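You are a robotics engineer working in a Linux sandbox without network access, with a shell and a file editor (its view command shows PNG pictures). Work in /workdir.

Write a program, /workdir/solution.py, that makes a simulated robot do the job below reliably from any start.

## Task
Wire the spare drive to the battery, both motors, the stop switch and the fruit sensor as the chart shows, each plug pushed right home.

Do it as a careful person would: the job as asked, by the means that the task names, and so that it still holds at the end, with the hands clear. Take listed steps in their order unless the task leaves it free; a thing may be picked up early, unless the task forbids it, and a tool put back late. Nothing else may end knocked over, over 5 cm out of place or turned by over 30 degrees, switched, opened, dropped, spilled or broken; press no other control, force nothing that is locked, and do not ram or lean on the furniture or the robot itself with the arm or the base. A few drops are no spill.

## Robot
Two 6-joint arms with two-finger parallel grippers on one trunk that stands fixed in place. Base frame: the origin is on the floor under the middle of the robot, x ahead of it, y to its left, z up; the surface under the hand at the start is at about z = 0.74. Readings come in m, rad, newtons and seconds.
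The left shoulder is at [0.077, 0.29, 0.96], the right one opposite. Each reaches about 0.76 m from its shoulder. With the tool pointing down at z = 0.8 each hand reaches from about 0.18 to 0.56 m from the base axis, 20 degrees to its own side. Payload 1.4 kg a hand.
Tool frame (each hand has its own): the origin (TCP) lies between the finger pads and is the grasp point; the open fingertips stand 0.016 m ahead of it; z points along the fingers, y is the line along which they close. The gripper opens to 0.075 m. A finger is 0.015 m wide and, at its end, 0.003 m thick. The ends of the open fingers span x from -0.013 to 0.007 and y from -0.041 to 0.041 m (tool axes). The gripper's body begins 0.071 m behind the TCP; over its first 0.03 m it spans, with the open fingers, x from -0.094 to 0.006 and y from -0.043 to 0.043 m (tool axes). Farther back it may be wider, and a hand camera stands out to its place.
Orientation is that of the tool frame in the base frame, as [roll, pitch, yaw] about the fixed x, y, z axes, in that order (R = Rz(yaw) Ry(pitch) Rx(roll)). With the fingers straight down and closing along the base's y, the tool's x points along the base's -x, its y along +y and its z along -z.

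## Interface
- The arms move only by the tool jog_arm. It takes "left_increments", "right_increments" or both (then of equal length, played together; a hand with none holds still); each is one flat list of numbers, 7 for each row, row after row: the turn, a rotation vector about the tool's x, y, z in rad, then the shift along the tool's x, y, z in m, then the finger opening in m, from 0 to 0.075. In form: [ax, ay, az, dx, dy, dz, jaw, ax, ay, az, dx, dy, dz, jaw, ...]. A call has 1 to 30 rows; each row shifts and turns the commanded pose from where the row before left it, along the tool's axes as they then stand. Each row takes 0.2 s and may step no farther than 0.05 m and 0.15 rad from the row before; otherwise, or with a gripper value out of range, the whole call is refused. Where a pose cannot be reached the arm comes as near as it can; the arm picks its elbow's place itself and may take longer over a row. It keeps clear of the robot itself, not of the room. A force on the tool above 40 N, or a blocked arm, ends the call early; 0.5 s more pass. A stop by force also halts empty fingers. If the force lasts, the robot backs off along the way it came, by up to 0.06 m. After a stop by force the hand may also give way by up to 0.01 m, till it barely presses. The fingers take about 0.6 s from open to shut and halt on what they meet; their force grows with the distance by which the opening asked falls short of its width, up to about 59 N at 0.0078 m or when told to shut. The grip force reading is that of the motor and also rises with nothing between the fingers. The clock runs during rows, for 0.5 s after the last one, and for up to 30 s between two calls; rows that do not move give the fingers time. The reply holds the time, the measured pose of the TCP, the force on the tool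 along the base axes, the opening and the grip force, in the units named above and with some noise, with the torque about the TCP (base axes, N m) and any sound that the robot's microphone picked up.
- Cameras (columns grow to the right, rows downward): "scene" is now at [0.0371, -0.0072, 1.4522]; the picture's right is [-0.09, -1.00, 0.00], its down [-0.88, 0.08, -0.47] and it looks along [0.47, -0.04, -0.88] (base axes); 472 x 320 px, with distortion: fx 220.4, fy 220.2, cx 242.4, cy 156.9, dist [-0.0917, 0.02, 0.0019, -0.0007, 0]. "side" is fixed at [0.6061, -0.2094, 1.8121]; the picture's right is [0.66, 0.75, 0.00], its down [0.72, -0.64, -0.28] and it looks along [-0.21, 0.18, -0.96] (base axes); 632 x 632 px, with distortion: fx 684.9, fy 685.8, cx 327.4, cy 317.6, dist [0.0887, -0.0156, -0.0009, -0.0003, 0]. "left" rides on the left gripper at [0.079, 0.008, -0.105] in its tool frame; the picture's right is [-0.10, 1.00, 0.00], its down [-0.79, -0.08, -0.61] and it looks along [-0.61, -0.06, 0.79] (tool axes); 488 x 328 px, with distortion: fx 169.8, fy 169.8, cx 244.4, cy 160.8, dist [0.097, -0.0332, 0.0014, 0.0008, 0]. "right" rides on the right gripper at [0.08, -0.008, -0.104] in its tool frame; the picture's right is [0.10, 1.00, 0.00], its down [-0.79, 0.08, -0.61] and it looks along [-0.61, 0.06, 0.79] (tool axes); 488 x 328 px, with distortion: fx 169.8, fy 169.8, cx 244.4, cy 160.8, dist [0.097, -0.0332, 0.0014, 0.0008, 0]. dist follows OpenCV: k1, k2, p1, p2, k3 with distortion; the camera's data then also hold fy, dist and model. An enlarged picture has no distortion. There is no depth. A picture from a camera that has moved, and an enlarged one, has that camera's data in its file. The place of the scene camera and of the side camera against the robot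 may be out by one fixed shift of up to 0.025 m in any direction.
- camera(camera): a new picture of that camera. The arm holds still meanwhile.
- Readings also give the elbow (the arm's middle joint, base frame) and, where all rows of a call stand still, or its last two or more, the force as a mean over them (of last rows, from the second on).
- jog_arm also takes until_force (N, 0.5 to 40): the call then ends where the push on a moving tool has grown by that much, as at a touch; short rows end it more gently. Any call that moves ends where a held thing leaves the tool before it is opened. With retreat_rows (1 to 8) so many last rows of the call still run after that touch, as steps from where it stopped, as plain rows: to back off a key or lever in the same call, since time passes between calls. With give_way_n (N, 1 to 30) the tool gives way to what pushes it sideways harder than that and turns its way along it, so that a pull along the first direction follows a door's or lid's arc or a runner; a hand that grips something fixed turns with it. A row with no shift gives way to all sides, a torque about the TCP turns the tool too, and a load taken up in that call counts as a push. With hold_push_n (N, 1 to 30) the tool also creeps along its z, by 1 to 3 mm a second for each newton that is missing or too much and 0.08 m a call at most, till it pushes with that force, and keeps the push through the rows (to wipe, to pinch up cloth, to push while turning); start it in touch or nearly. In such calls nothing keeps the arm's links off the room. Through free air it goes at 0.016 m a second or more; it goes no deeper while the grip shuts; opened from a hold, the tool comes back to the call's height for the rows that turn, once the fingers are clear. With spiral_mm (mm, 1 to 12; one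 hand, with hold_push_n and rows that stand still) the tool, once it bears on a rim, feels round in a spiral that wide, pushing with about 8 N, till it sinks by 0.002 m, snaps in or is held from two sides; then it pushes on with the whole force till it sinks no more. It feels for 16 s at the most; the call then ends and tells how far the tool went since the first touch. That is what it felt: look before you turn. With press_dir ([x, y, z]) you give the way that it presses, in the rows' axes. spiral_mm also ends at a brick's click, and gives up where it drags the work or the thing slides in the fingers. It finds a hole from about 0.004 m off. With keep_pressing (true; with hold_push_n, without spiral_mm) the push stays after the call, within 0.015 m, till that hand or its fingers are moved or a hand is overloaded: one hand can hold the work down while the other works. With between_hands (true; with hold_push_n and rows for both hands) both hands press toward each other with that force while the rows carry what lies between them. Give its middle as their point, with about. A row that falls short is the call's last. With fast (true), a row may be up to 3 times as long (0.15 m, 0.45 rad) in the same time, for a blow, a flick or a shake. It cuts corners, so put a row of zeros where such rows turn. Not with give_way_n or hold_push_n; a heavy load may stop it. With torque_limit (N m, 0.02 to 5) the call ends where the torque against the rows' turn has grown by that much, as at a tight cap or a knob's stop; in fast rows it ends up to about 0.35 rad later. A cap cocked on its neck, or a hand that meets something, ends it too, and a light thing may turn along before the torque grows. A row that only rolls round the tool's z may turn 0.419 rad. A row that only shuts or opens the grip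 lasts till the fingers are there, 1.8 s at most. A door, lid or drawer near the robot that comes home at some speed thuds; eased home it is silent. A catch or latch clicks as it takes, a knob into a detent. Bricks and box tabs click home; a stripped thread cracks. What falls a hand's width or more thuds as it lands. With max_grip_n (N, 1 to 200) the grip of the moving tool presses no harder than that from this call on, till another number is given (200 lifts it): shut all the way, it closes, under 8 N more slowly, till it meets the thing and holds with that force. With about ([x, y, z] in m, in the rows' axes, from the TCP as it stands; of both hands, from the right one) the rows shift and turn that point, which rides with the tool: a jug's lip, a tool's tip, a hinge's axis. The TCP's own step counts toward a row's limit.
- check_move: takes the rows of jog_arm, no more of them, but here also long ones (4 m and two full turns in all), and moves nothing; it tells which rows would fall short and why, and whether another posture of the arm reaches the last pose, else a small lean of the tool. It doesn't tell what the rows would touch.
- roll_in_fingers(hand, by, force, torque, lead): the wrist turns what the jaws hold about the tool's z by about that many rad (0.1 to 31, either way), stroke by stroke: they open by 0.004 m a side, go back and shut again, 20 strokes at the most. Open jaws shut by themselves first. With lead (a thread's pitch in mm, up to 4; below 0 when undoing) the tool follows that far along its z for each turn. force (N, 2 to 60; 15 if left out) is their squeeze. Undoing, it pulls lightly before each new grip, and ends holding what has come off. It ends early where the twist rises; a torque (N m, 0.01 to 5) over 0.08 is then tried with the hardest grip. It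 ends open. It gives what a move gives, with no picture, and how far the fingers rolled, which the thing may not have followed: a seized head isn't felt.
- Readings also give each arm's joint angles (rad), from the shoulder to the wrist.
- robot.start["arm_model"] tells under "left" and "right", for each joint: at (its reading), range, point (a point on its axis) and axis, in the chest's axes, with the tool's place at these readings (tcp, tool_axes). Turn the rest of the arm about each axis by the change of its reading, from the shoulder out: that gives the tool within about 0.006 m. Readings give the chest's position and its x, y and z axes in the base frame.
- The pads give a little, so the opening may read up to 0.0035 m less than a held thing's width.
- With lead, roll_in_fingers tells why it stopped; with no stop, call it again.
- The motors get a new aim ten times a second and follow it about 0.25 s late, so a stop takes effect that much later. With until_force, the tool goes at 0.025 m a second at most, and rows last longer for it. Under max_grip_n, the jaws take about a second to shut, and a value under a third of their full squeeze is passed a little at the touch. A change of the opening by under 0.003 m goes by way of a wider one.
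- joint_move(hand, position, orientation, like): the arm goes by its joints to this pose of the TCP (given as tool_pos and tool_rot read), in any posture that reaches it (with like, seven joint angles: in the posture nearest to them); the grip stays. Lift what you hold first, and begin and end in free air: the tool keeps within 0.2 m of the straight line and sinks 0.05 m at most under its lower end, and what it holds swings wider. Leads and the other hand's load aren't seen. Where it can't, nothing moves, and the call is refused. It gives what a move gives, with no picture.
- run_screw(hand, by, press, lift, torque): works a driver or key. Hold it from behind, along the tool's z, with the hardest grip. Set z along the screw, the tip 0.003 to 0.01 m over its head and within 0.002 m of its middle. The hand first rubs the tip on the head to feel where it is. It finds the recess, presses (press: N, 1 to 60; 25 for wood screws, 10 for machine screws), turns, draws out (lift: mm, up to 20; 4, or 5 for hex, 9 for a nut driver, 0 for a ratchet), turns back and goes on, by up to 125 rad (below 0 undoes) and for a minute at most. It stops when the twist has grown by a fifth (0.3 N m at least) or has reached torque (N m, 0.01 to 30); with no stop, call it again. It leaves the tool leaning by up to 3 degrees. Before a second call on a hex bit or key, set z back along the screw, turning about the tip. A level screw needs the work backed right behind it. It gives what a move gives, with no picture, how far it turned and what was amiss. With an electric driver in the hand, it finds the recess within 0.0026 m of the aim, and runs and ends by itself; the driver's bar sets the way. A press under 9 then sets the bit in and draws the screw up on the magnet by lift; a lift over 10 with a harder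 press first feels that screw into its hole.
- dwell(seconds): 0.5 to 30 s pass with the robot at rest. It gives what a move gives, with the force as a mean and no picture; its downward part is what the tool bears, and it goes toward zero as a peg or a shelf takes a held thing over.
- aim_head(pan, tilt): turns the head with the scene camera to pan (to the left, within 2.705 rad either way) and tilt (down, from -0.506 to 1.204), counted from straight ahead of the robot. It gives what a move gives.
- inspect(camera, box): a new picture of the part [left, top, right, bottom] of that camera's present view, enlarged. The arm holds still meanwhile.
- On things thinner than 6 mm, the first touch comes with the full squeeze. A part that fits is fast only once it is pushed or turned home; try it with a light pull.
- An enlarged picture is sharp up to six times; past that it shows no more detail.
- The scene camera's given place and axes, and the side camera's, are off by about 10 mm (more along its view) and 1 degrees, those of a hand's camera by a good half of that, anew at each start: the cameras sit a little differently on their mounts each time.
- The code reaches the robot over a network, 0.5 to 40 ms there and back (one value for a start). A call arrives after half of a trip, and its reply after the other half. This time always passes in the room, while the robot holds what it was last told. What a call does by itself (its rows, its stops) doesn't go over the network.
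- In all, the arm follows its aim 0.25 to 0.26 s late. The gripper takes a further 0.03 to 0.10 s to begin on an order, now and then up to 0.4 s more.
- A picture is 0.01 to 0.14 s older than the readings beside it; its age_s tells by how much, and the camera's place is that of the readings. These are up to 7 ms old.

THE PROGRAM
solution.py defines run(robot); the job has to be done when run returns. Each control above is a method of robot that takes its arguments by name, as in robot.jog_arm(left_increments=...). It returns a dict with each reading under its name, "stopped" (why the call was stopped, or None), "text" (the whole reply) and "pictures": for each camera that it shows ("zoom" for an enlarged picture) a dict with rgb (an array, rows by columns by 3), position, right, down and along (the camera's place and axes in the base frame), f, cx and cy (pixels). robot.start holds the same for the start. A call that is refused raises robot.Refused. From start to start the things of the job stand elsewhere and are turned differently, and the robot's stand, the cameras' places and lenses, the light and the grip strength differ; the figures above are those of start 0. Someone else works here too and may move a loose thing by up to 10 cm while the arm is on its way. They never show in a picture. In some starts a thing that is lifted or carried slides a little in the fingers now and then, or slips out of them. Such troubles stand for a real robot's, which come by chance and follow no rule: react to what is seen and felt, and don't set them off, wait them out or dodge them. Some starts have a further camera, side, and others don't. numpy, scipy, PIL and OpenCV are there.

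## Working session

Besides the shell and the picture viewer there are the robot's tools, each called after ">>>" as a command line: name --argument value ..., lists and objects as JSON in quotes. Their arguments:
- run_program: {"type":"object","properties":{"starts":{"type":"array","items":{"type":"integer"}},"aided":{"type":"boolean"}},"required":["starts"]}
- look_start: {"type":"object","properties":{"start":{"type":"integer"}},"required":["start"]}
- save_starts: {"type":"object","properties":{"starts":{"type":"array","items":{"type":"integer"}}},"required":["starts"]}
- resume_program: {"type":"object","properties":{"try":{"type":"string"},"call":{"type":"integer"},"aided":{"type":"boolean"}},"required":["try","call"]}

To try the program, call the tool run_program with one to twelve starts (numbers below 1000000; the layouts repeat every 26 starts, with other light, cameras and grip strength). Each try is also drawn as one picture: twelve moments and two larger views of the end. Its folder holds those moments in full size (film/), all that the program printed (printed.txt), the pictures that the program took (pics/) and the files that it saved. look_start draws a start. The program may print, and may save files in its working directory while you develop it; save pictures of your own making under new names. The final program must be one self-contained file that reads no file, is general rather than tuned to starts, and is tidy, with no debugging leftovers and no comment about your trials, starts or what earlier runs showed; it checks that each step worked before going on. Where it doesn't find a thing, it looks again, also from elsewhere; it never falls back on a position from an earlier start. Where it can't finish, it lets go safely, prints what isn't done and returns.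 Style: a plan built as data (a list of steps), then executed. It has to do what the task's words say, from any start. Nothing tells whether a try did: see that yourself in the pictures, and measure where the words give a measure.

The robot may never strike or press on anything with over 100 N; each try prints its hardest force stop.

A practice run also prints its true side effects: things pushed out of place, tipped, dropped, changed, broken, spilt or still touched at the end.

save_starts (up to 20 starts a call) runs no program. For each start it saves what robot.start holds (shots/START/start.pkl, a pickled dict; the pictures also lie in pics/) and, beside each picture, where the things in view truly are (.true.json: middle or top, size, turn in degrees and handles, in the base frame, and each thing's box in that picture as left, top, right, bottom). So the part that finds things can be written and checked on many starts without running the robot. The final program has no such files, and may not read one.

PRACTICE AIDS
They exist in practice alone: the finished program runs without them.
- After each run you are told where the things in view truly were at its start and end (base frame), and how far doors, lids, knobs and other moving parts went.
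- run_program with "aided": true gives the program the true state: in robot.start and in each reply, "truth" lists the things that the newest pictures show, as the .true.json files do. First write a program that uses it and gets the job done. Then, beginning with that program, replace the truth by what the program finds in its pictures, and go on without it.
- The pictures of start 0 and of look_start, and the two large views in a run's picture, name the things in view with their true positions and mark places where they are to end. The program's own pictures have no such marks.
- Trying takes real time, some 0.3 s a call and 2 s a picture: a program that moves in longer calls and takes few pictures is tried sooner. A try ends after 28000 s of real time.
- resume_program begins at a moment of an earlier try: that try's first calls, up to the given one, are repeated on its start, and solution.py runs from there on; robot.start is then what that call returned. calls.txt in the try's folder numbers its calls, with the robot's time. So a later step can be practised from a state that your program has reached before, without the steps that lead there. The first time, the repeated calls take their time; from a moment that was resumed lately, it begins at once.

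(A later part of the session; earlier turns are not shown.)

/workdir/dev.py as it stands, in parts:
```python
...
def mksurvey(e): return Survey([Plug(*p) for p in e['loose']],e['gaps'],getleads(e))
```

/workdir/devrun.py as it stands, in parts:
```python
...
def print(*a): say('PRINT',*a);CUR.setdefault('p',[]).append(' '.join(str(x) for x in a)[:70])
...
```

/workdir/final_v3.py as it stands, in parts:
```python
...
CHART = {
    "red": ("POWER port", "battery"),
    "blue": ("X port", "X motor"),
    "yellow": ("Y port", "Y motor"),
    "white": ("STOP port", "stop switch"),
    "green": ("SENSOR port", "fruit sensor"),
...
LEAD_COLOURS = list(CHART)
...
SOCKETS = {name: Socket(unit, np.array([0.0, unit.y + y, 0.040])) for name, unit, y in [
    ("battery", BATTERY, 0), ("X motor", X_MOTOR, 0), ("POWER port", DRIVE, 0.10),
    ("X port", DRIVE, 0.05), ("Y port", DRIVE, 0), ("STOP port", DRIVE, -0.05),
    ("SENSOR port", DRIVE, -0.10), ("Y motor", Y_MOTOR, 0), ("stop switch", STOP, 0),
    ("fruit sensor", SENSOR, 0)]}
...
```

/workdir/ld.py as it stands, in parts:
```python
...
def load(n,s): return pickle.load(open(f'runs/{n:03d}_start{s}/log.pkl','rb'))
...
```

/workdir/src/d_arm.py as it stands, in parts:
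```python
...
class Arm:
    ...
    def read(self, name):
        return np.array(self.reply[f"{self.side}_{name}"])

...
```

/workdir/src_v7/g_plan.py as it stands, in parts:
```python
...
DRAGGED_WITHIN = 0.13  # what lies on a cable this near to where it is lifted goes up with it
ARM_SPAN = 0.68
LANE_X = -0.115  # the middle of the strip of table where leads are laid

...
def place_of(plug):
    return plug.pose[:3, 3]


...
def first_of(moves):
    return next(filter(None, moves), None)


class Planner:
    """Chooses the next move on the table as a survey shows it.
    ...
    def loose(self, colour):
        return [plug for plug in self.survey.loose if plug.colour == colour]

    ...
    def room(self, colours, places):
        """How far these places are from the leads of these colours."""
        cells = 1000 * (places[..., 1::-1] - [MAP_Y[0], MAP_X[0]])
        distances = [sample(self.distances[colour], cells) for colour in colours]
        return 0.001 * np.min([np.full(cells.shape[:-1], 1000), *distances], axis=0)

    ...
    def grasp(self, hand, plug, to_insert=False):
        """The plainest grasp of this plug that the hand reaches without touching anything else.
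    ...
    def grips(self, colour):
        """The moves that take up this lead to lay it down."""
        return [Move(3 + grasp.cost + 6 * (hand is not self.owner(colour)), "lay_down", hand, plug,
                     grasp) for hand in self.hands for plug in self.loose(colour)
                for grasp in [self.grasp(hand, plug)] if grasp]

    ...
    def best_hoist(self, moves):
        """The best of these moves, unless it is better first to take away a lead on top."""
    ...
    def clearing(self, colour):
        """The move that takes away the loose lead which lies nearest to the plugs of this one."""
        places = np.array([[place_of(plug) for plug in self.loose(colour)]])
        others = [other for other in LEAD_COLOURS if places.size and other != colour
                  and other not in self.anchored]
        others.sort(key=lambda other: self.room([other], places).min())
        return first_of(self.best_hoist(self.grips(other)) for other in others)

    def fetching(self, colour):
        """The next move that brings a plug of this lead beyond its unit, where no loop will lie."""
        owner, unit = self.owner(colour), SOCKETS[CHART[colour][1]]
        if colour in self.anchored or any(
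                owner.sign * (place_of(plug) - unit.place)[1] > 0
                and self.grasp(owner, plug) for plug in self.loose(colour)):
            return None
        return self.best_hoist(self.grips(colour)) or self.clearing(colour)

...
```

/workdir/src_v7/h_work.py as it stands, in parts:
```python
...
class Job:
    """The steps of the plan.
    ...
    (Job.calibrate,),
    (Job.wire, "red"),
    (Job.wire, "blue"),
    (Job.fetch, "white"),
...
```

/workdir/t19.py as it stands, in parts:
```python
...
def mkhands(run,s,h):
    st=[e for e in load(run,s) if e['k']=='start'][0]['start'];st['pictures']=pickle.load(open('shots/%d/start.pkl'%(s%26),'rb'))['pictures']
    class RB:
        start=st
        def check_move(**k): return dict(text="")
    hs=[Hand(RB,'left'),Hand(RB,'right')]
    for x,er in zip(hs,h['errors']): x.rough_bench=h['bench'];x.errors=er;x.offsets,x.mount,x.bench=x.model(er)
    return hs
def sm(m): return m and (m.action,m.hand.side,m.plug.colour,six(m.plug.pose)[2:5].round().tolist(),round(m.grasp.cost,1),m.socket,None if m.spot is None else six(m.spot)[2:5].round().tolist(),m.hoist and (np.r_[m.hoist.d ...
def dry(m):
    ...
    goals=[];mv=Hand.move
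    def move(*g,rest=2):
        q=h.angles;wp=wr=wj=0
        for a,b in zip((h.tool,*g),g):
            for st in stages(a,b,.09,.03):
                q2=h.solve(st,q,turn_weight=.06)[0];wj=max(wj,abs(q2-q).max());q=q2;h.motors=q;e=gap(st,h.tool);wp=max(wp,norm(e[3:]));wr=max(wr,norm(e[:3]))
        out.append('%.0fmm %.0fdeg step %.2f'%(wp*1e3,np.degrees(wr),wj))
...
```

```bash
cd /workdir && for f in runs/0*_start*/log.txt; do d=${f%/log.txt}; s=${d##*start}; r=${d#runs/}; r=${r%%_*}; l=$((s%26)); if [ $l = 14 -o $l = 15 ] && [ $((10#$r)) -ge 24 ]; then echo == $r $s $l; grep "MOVE\|PRINT" $f | sed 's/  */ /g' | cut -c1-140 | head -8; tail -1 $f; echo; fi; done
```

```text
== 026 14 14
3 MOVE call 85 insert left red [ -1 -8 95 -225 325 8] cov [] grasp 0.0 -> POWER port [-90 -90 100] [ 0 -140 -120 520]
21 MOVE call 130 insert left red [ -8 0 70 -102 490 8] cov [] grasp 0.0 -> battery [ 90 -110 380] None
38 MOVE call 166 insert left blue [ -8 -12 95 -162 175 8] cov [] grasp 1.5 -> X port [ -75 -110 40] [ 0 156 -120 480]
56 MOVE call 204 insert left blue [ -6 -6 56 -90 419 7] cov [14] grasp 0.0 -> X motor [ 90 -90 240] None
73 MOVE call 243 lay_down right green [ 20 -19 -109 -125 -143 8] cov [] grasp 5.0 -> None [ -90 -170 -460] [ 0 -96 -150 70]
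81 MOVE call 275 insert right yellow [ -6 1 -74 -19 -517 8] cov [] grasp 0.0 -> Y motor [ 90 -130 -180] [ 0 -74 -120 -520]
100 MOVE call 317 lay_down right yellow [ -7 -6 -74 -121 -493 8] cov [] grasp 0.0 -> None [ 60 -110 0] None
107 MOVE call 339 insert left yellow [ 2 4 64 -110 -2 8] cov [] grasp 0.0 -> Y port [ 45 -130 -40] None
216 PRINT All ten plugs are home.
== 026 15 15
3 MOVE call 85 insert left red [ -8 2 88 -133 333 8] cov [] grasp 0.0 -> POWER port [ -90 -120 100] [ 0 114 -120 520]
21 MOVE call 128 insert left red [ -6 3 75 -118 492 8] cov [] grasp 0.0 -> battery [ 90 -110 320] None
38 MOVE call 165 insert left blue [ 5 -11 -74 -67 -273 8] cov [14] grasp 0.0 -> X port [ -90 -120 40] [ 0 -138 -120 480]
56 MOVE call 214 insert left blue [ 8 0 44 -127 329 8] cov [14] grasp 1.5 -> X motor [ 90 -110 220] None
73 MOVE call 254 lay_down right green [ 11 -9 -89 -29 -40 8] cov [] grasp 4.9 -> None [ -90 -100 -460] [ -56 -96 -120 90]
82 MOVE call 287 insert right yellow [ 2 3 85 -168 -29 8] cov [] grasp 0.0 -> Y port [ 90 -130 -40] [ 0 -494 -150 -420]
106 MOVE call 356 insert right yellow [ -2 5 -73 -158 -364 8] cov [] grasp 0.0 -> Y motor [ -45 -140 -200] None
124 MOVE call 392 lay_down right green [ 14 -3 -94 -112 -462 7] cov [] grasp 0.0 -> None [ -90 -150 -520] [ 0 -344 -140 10]
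204 PRINT All ten plugs are home.
== 033 2094 14
3 MOVE call 97 insert left red [ 2 -9 95 -225 325 8] cov [] grasp 0.0 -> POWER port [-90 -90 100] [ 0 -140 -120 520]
21 MOVE call 143 insert left red [ -8 2 76 -129 490 8] cov [] grasp 0.0 -> battery [ 90 -100 380] None
38 MOVE call 188 insert left blue [ -3 -10 96 -162 175 8] cov [] grasp 3.9 -> X port [ -90 -110 40] [ 0 158 -120 480]
42 PRINT Setback with the blue lead: the blue plug is not where it was seen.
46 MOVE call 211 insert left blue [ -3 -11 106 -180 171 8] cov [] grasp 2.7 -> X port [ -90 -110 60] [ 0 156 -120 480]
64 MOVE call 257 insert left blue [ -8 -9 69 -135 403 8] cov [14] grasp 0.0 -> X motor [ 90 -90 260] None
81 MOVE call 308 lay_down right green [ 8 -6 -110 -127 -144 8] cov [-24] grasp 5.0 -> None [ -90 -170 -460] [ 0 -144 -150 70]
89 MOVE call 340 insert right yellow [ -7 6 -71 -20 -516 8] cov [] grasp 0.0 -> Y motor [ 75 -90 -240] [ 0 -218 -120 -520]
210 PRINT All ten plugs are home.
== 033 2095 15
3 MOVE call 97 insert left red [ -7 1 88 -132 333 8] cov [] grasp 0.0 -> POWER port [ -90 -120 100] [ 0 116 -120 520]
21 MOVE call 139 insert left red [ -5 2 75 -123 490 8] cov [] grasp 0.0 -> battery [ 90 -110 320] None
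38 MOVE call 187 insert left blue [ 8 -9 -70 -67 -272 8] cov [] grasp 0.8 -> X port [ -90 -120 40] [ 0 -140 -120 480]
56 MOVE call 235 insert left blue [ -9 -10 68 -120 427 8] cov [14] grasp 0.0 -> X motor [ 90 -110 220] None
73 MOVE call 277 lay_down right green [ 10 -4 -91 -29 -40 8] cov [] grasp 4.9 -> None [ -90 -100 -460] [ -56 -96 -120 90]
81 MOVE call 318 insert right yellow [ -6 -7 -93 -138 -494 8] cov [] grasp 0.0 -> Y port [ 90 -140 -80] [ 0 -28 -150 -440]
99 PRINT Setback with the yellow lead: stopped in row 3 (right hand): the arm was blocked; the commanded pose is now the measured one.
101 MOVE call 364 insert right yellow [ -7 7 -82 -139 -386 8] cov [] grasp 0.0 -> Y motor [ -60 -140 -260] None
229 PRINT All ten plugs are home.
== 034 3134 14
3 MOVE call 93 insert left red [ 2 -7 95 -225 325 8] cov [] grasp 0.0 -> POWER port [-90 -90 100] [ 0 -138 -120 520]
21 MOVE call 142 insert left red [ -7 2 65 -90 473 8] cov [] grasp 0.0 -> battery [ 90 -110 380] None
39 MOVE call 187 lay_down right green [ 5 -9 -90 -144 -154 8] cov [] grasp 1.5 -> None [ -90 -170 -480] [ 0 0 -150 50]
47 MOVE call 224 insert left blue [ -7 -10 93 -164 175 8] cov [-24 -22 -20 14] grasp 2.2 -> X port [ -75 -110 60] [ 248 420 -120 480]
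66 MOVE call 271 insert left blue [ -7 -10 76 -152 422 7] cov [14] grasp 0.0 -> X motor [ 90 -110 220] None
83 MOVE call 318 insert right yellow [ -9 -2 -76 -18 -519 8] cov [] grasp 0.0 -> Y motor [ 90 -90 -240] [ 0 -68 -120 -520]
101 MOVE call 361 lay_down right yellow [ -7 -6 -51 -111 -463 8] cov [] grasp 0.0 -> None [ 45 -170 0] None
108 MOVE call 391 insert left yellow [ 6 -6 52 -169 1 8] cov [] grasp 0.0 -> Y port [ 60 -140 100] None
202 PRINT All ten plugs are home.
== 034 3135 15
3 MOVE call 97 insert left red [ -7 3 87 -133 333 8] cov [] grasp 0.0 -> POWER port [ -90 -120 100] [ 0 143 -120 520]
21 MOVE call 138 insert left red [ 1 -7 55 -107 408 8] cov [] grasp 0.0 -> battery [ 90 -110 320] None
38 MOVE call 181 insert left blue [ 6 -9 -76 -67 -274 8] cov [] grasp 0.0 -> X port [ -90 -120 40] [ 0 -150 -120 480]
56 MOVE call 229 insert left blue [ -7 -10 74 -123 433 8] cov [14] grasp 0.0 -> X motor [ 90 -110 220] None
73 MOVE call 272 lay_down right white [ -1 -10 -101 -109 -390 8] cov [] grasp 0.8 -> None [ -90 -90 -480] [ 0 -96 -110 50]
81 MOVE call 304 lay_down right green [ 9 -6 -90 -29 -40 8] cov [] grasp 4.9 -> None [ -75 -80 -360] [-58 -96 -80 10]
89 MOVE call 343 lay_down right white [ 4 -1 74 -110 -19 8] cov [] grasp 3.9 -> None [ -90 -110 -440] [ 0 -243 -120 90]
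97 MOVE call 372 lay_down right green [ 3 -13 -115 -89 -378 8] cov [] grasp 2.7 -> None [ -90 -80 -500] [ 0 48 -80 30]
222 PRINT All ten plugs are home.
```

```bash
cd /workdir && cp -r src src_v8 && python - <<'E'
def sub(f,a,b):
    s=open(f).read();assert s.count(a)==1,(f,a,s.count(a));open(f,'w').write(s.replace(a,b))
sub('src/g_plan.py','''        """The move that takes away the loose lead which lies nearest to the plugs of this one."""
        places = np.array([[place_of(plug) for plug in self.loose(colour)]])
        others = [other for other in LEAD_COLOURS if places.size and other != colour
                  and other not in self.anchored]
        others.sort(key=lambda other: self.room([other], places).min())
        return first_of(self.best_hoist(self.grips(other)) for other in others)
''','''        """The move that takes away a loose lead which crowds a plug of this one."""
        places = np.array([[place_of(plug) for plug in self.loose(colour)]])
        others = sorted((self.room([other], places).min(), other) for other in LEAD_COLOURS
                        if places.size and other != colour and other not in self.anchored)
        return first_of(self.best_hoist(self.grips(other)) for room, other in others
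                        if room < CROWDED_WITHIN)
''')
sub('src/g_plan.py','''        """The next move that brings a plug of this lead beyond its unit, where no loop will lie."""
        owner, unit = self.owner(colour), SOCKETS[CHART[colour][1]]
        if colour in self.anchored or any(
                owner.sign * (place_of(plug) - unit.place)[1] > 0
                and self.grasp(owner, plug) for plug in self.loose(colour)):
            return None
''','''        """The next move that brings a plug of this lead clear of the loops of those before it."""
        earlier = LEAD_COLOURS[:LEAD_COLOURS.index(colour)]
        loops = np.array([SOCKETS[socket].place[1] for lead in earlier for socket in CHART[lead]])
        hands = {self.owner(lead) for lead in LEAD_COLOURS if lead not in earlier}
        if colour in self.anchored or any(
                min(hand.sign * (place_of(plug)[1] - loops)) > LOOP_BULGE and self.grasp(hand, plug)
                for hand in hands for plug in self.loose(colour)):
            return None
''')
sub('src/g_plan.py','''ARM_SPAN = 0.68
''','''CROWDED_WITHIN = 0.06  # a lead this near to a plug may be in the fingers' way
LOOP_BULGE = 0.09  # how far beyond its sockets a wired lead may be in their way
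ARM_SPAN = 0.68
''')
sub('src/h_work.py','''    (Job.wire, "red"),
''','''    (Job.fetch, "blue"),
    (Job.fetch, "yellow"),
    (Job.wire, "red"),
''')
E
cat > t54.py <<'E'
from t19 import *
import re,os
for f in sorted(glob.glob('runs/0*_start*/log.pkl')):
    run,s=map(int,re.findall(r'(\d+)_start(\d+)',f)[0])
    if run<26: continue
    L=load(run,s);hh=[e for e in L if e['k']=='hands']
    if not hh: continue
    hs=mkhands(run,s,hh[0])
    e=[e for e in L if e['k']=='survey'][0];sv=mksurvey(e);P=Planner(hs,sv,[],[])
    for c in('blue','yellow'):
        m=P.fetching(c)
        if m: print(run,s,s%26,c,sm(m),dry(m))
E
sed -i 's/def move(\*g,rest=2)/def move(*g,**k)/' t19.py; python t54.py; python mkfinal.py
```

```text
26 14 14 blue ('lay_down', 'right', 'green', [-91.0, -145.0, -153.0], np.float64(2.5), None, [-90.0, -170.0, -480.0], [-0.0, 308.0, -150.0, 50.0]) ['0mm 0deg step 0.11', '0mm 0deg step 0.12', '0mm 0deg step 0.22']
33 2094 14 blue ('lay_down', 'right', 'green', [-89.0, -145.0, -154.0], np.float64(1.5), None, [-90.0, -180.0, -480.0], [-0.0, 308.0, -150.0, 50.0]) ['0mm 0deg step 0.12', '0mm 0deg step 0.17', '0mm 0deg step 0.25']
33 2095 15 blue ('lay_down', 'left', 'blue', [97.0, -180.0, 174.0], np.float64(0.8), None, [90.0, -80.0, 500.0], [0.0, -274.0, -80.0, -30.0]) ['0mm 0deg step 0.10', '0mm 0deg step 0.20', '0mm 0deg step 0.12']
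33 2095 15 yellow ('lay_down', 'right', 'yellow', [93.0, -163.0, -28.0], np.float64(0.0), None, [0.0, -100.0, -480.0], [0.0, -492.0, -90.0, 50.0]) ['0mm 0deg step 0.11', '0mm 0deg step 0.20', '0mm 0deg step 0.29']
34 3134 14 blue ('lay_down', 'right', 'green', [-89.0, -145.0, -154.0], np.float64(1.5), None, [-90.0, -170.0, -480.0], [-0.0, 308.0, -150.0, 50.0]) ['0mm 0deg step 0.12', '0mm 0deg step 0.18', '0mm 0deg step 0.26']
34 3135 15 blue ('lay_down', 'left', 'blue', [98.0, -180.0, 174.0], np.float64(0.8), None, [90.0, -90.0, 500.0], [0.0, -274.0, -80.0, -30.0]) ['0mm 0deg step 0.10', '0mm 0deg step 0.20', '0mm 0deg step 0.12']
34 3135 15 yellow ('lay_down', 'right', 'yellow', [92.0, -163.0, -28.0], np.float64(0.0), None, [75.0, -160.0, -440.0], [0.0, -492.0, -90.0, 50.0]) ['0mm 0deg step 0.07', '0mm 0deg step 0.19', '0mm 0deg step 0.28']
once: []
long: [] lines 1758
```

```bash
cd /workdir && python - <<'E'
def sub(f,a,b):
    s=open(f).read();assert s.count(a)==1,(f,a,s.count(a));open(f,'w').write(s.replace(a,b))
sub('src/g_plan.py','''        """The next move that brings a plug of this lead clear of the loops of those before it."""
        earlier = LEAD_COLOURS[:LEAD_COLOURS.index(colour)]
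        loops = np.array([SOCKETS[socket].place[1] for lead in earlier for socket in CHART[lead]])
        hands = {self.owner(lead) for lead in LEAD_COLOURS if lead not in earlier}
        if colour in self.anchored or any(
                min(hand.sign * (place_of(plug)[1] - loops)) > LOOP_BULGE and self.grasp(hand, plug)
                for hand in hands for plug in self.loose(colour)):
            return None
''','''        """The next move that brings a plug of this lead clear of the loops of those before it.

        It is to lie on a side of the table where there is still wiring to do after those.
        """
        earlier = LEAD_COLOURS[:LEAD_COLOURS.index(colour)]
        loops = np.array([SOCKETS[socket].place[1] for lead in earlier for socket in CHART[lead]])
        hands = {self.owner(lead) for lead in LEAD_COLOURS if lead not in earlier}
        clear = [plug for plug in self.loose(colour) for hand in hands
                 if min(hand.sign * (place_of(plug)[1] - loops)) > LOOP_BULGE]
        if colour in self.anchored or any(self.grasp(*pair) for pair in product(hands, clear)):
            return None
''')
sub('src/g_plan.py','''LOOP_BULGE = 0.09  # how far beyond its sockets a wired lead may be in their way''','''LOOP_BULGE = 0.09  # so may a wired lead, this far beyond its sockets''')
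E
python t54.py; python mkfinal.py && cp solution.py final_v4.py && diff final_v3.py final_v4.py; cat final_v4.py devrun.py > solution.py
```

```text
26 14 14 blue ('lay_down', 'right', 'green', [-91.0, -145.0, -153.0], np.float64(2.5), None, [-90.0, -170.0, -480.0], [-0.0, 308.0, -150.0, 50.0]) ['0mm 0deg step 0.11', '0mm 0deg step 0.12', '0mm 0deg step 0.22']
33 2094 14 blue ('lay_down', 'right', 'green', [-89.0, -145.0, -154.0], np.float64(1.5), None, [-90.0, -180.0, -480.0], [-0.0, 308.0, -150.0, 50.0]) ['0mm 0deg step 0.12', '0mm 0deg step 0.17', '0mm 0deg step 0.25']
33 2095 15 yellow ('lay_down', 'right', 'yellow', [93.0, -163.0, -28.0], np.float64(0.0), None, [0.0, -100.0, -480.0], [0.0, -492.0, -90.0, 50.0]) ['0mm 0deg step 0.11', '0mm 0deg step 0.20', '0mm 0deg step 0.29']
34 3134 14 blue ('lay_down', 'right', 'green', [-89.0, -145.0, -154.0], np.float64(1.5), None, [-90.0, -170.0, -480.0], [-0.0, 308.0, -150.0, 50.0]) ['0mm 0deg step 0.12', '0mm 0deg step 0.18', '0mm 0deg step 0.26']
34 3135 15 yellow ('lay_down', 'right', 'yellow', [92.0, -163.0, -28.0], np.float64(0.0), None, [75.0, -160.0, -440.0], [0.0, -492.0, -90.0, 50.0]) ['0mm 0deg step 0.07', '0mm 0deg step 0.19', '0mm 0deg step 0.28']
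once: []
long: [] lines 1761
1097a1098,1099
> CROWDED_WITHIN = 0.06  # a lead this near to a plug may be in the fingers' way
> LOOP_BULGE = 0.09  # so may a wired lead, this far beyond its sockets
1387c1389
<         """The move that takes away the loose lead which lies nearest to the plugs of this one."""
---
>         """The move that takes away a loose lead which crowds a plug of this one."""
1389,1392c1391,1394
<         others = [other for other in LEAD_COLOURS if places.size and other != colour
<                   and other not in self.anchored]
<         others.sort(key=lambda other: self.room([other], places).min())
<         return first_of(self.best_hoist(self.grips(other)) for other in others)
---
>         others = sorted((self.room([other], places).min(), other) for other in LEAD_COLOURS
>                         if places.size and other != colour and other not in self.anchored)
>         return first_of(self.best_hoist(self.grips(other)) for room, other in others
>                         if room < CROWDED_WITHIN)
1395,1399c1397,1406
<         """The next move that brings a plug of this lead beyond its unit, where no loop will lie."""
<         owner, unit = self.owner(colour), SOCKETS[CHART[colour][1]]
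<         if colour in self.anchored or any(
<                 owner.sign * (place_of(plug) - unit.place)[1] > 0
<                 and self.grasp(owner, plug) for plug in self.loose(colour)):
---
>         """The next move that brings a plug of this lead clear of the loops of those before it.
> 
>         It is to lie on a side of the table where there is still wiring to do after those.
>         """
>         earlier = LEAD_COLOURS[:LEAD_COLOURS.index(colour)]
>         loops = np.array([SOCKETS[socket].place[1] for lead in earlier for socket in CHART[lead]])
>         hands = {self.owner(lead) for lead in LEAD_COLOURS if lead not in earlier}
>         clear = [plug for plug in self.loose(colour) for hand in hands
>                  if min(hand.sign * (place_of(plug)[1] - loops)) > LOOP_BULGE]
>         if colour in self.anchored or any(self.grasp(*pair) for pair in product(hands, clear)):
1731a1739,1740
>     (Job.fetch, "blue"),
>     (Job.fetch, "yellow"),
```

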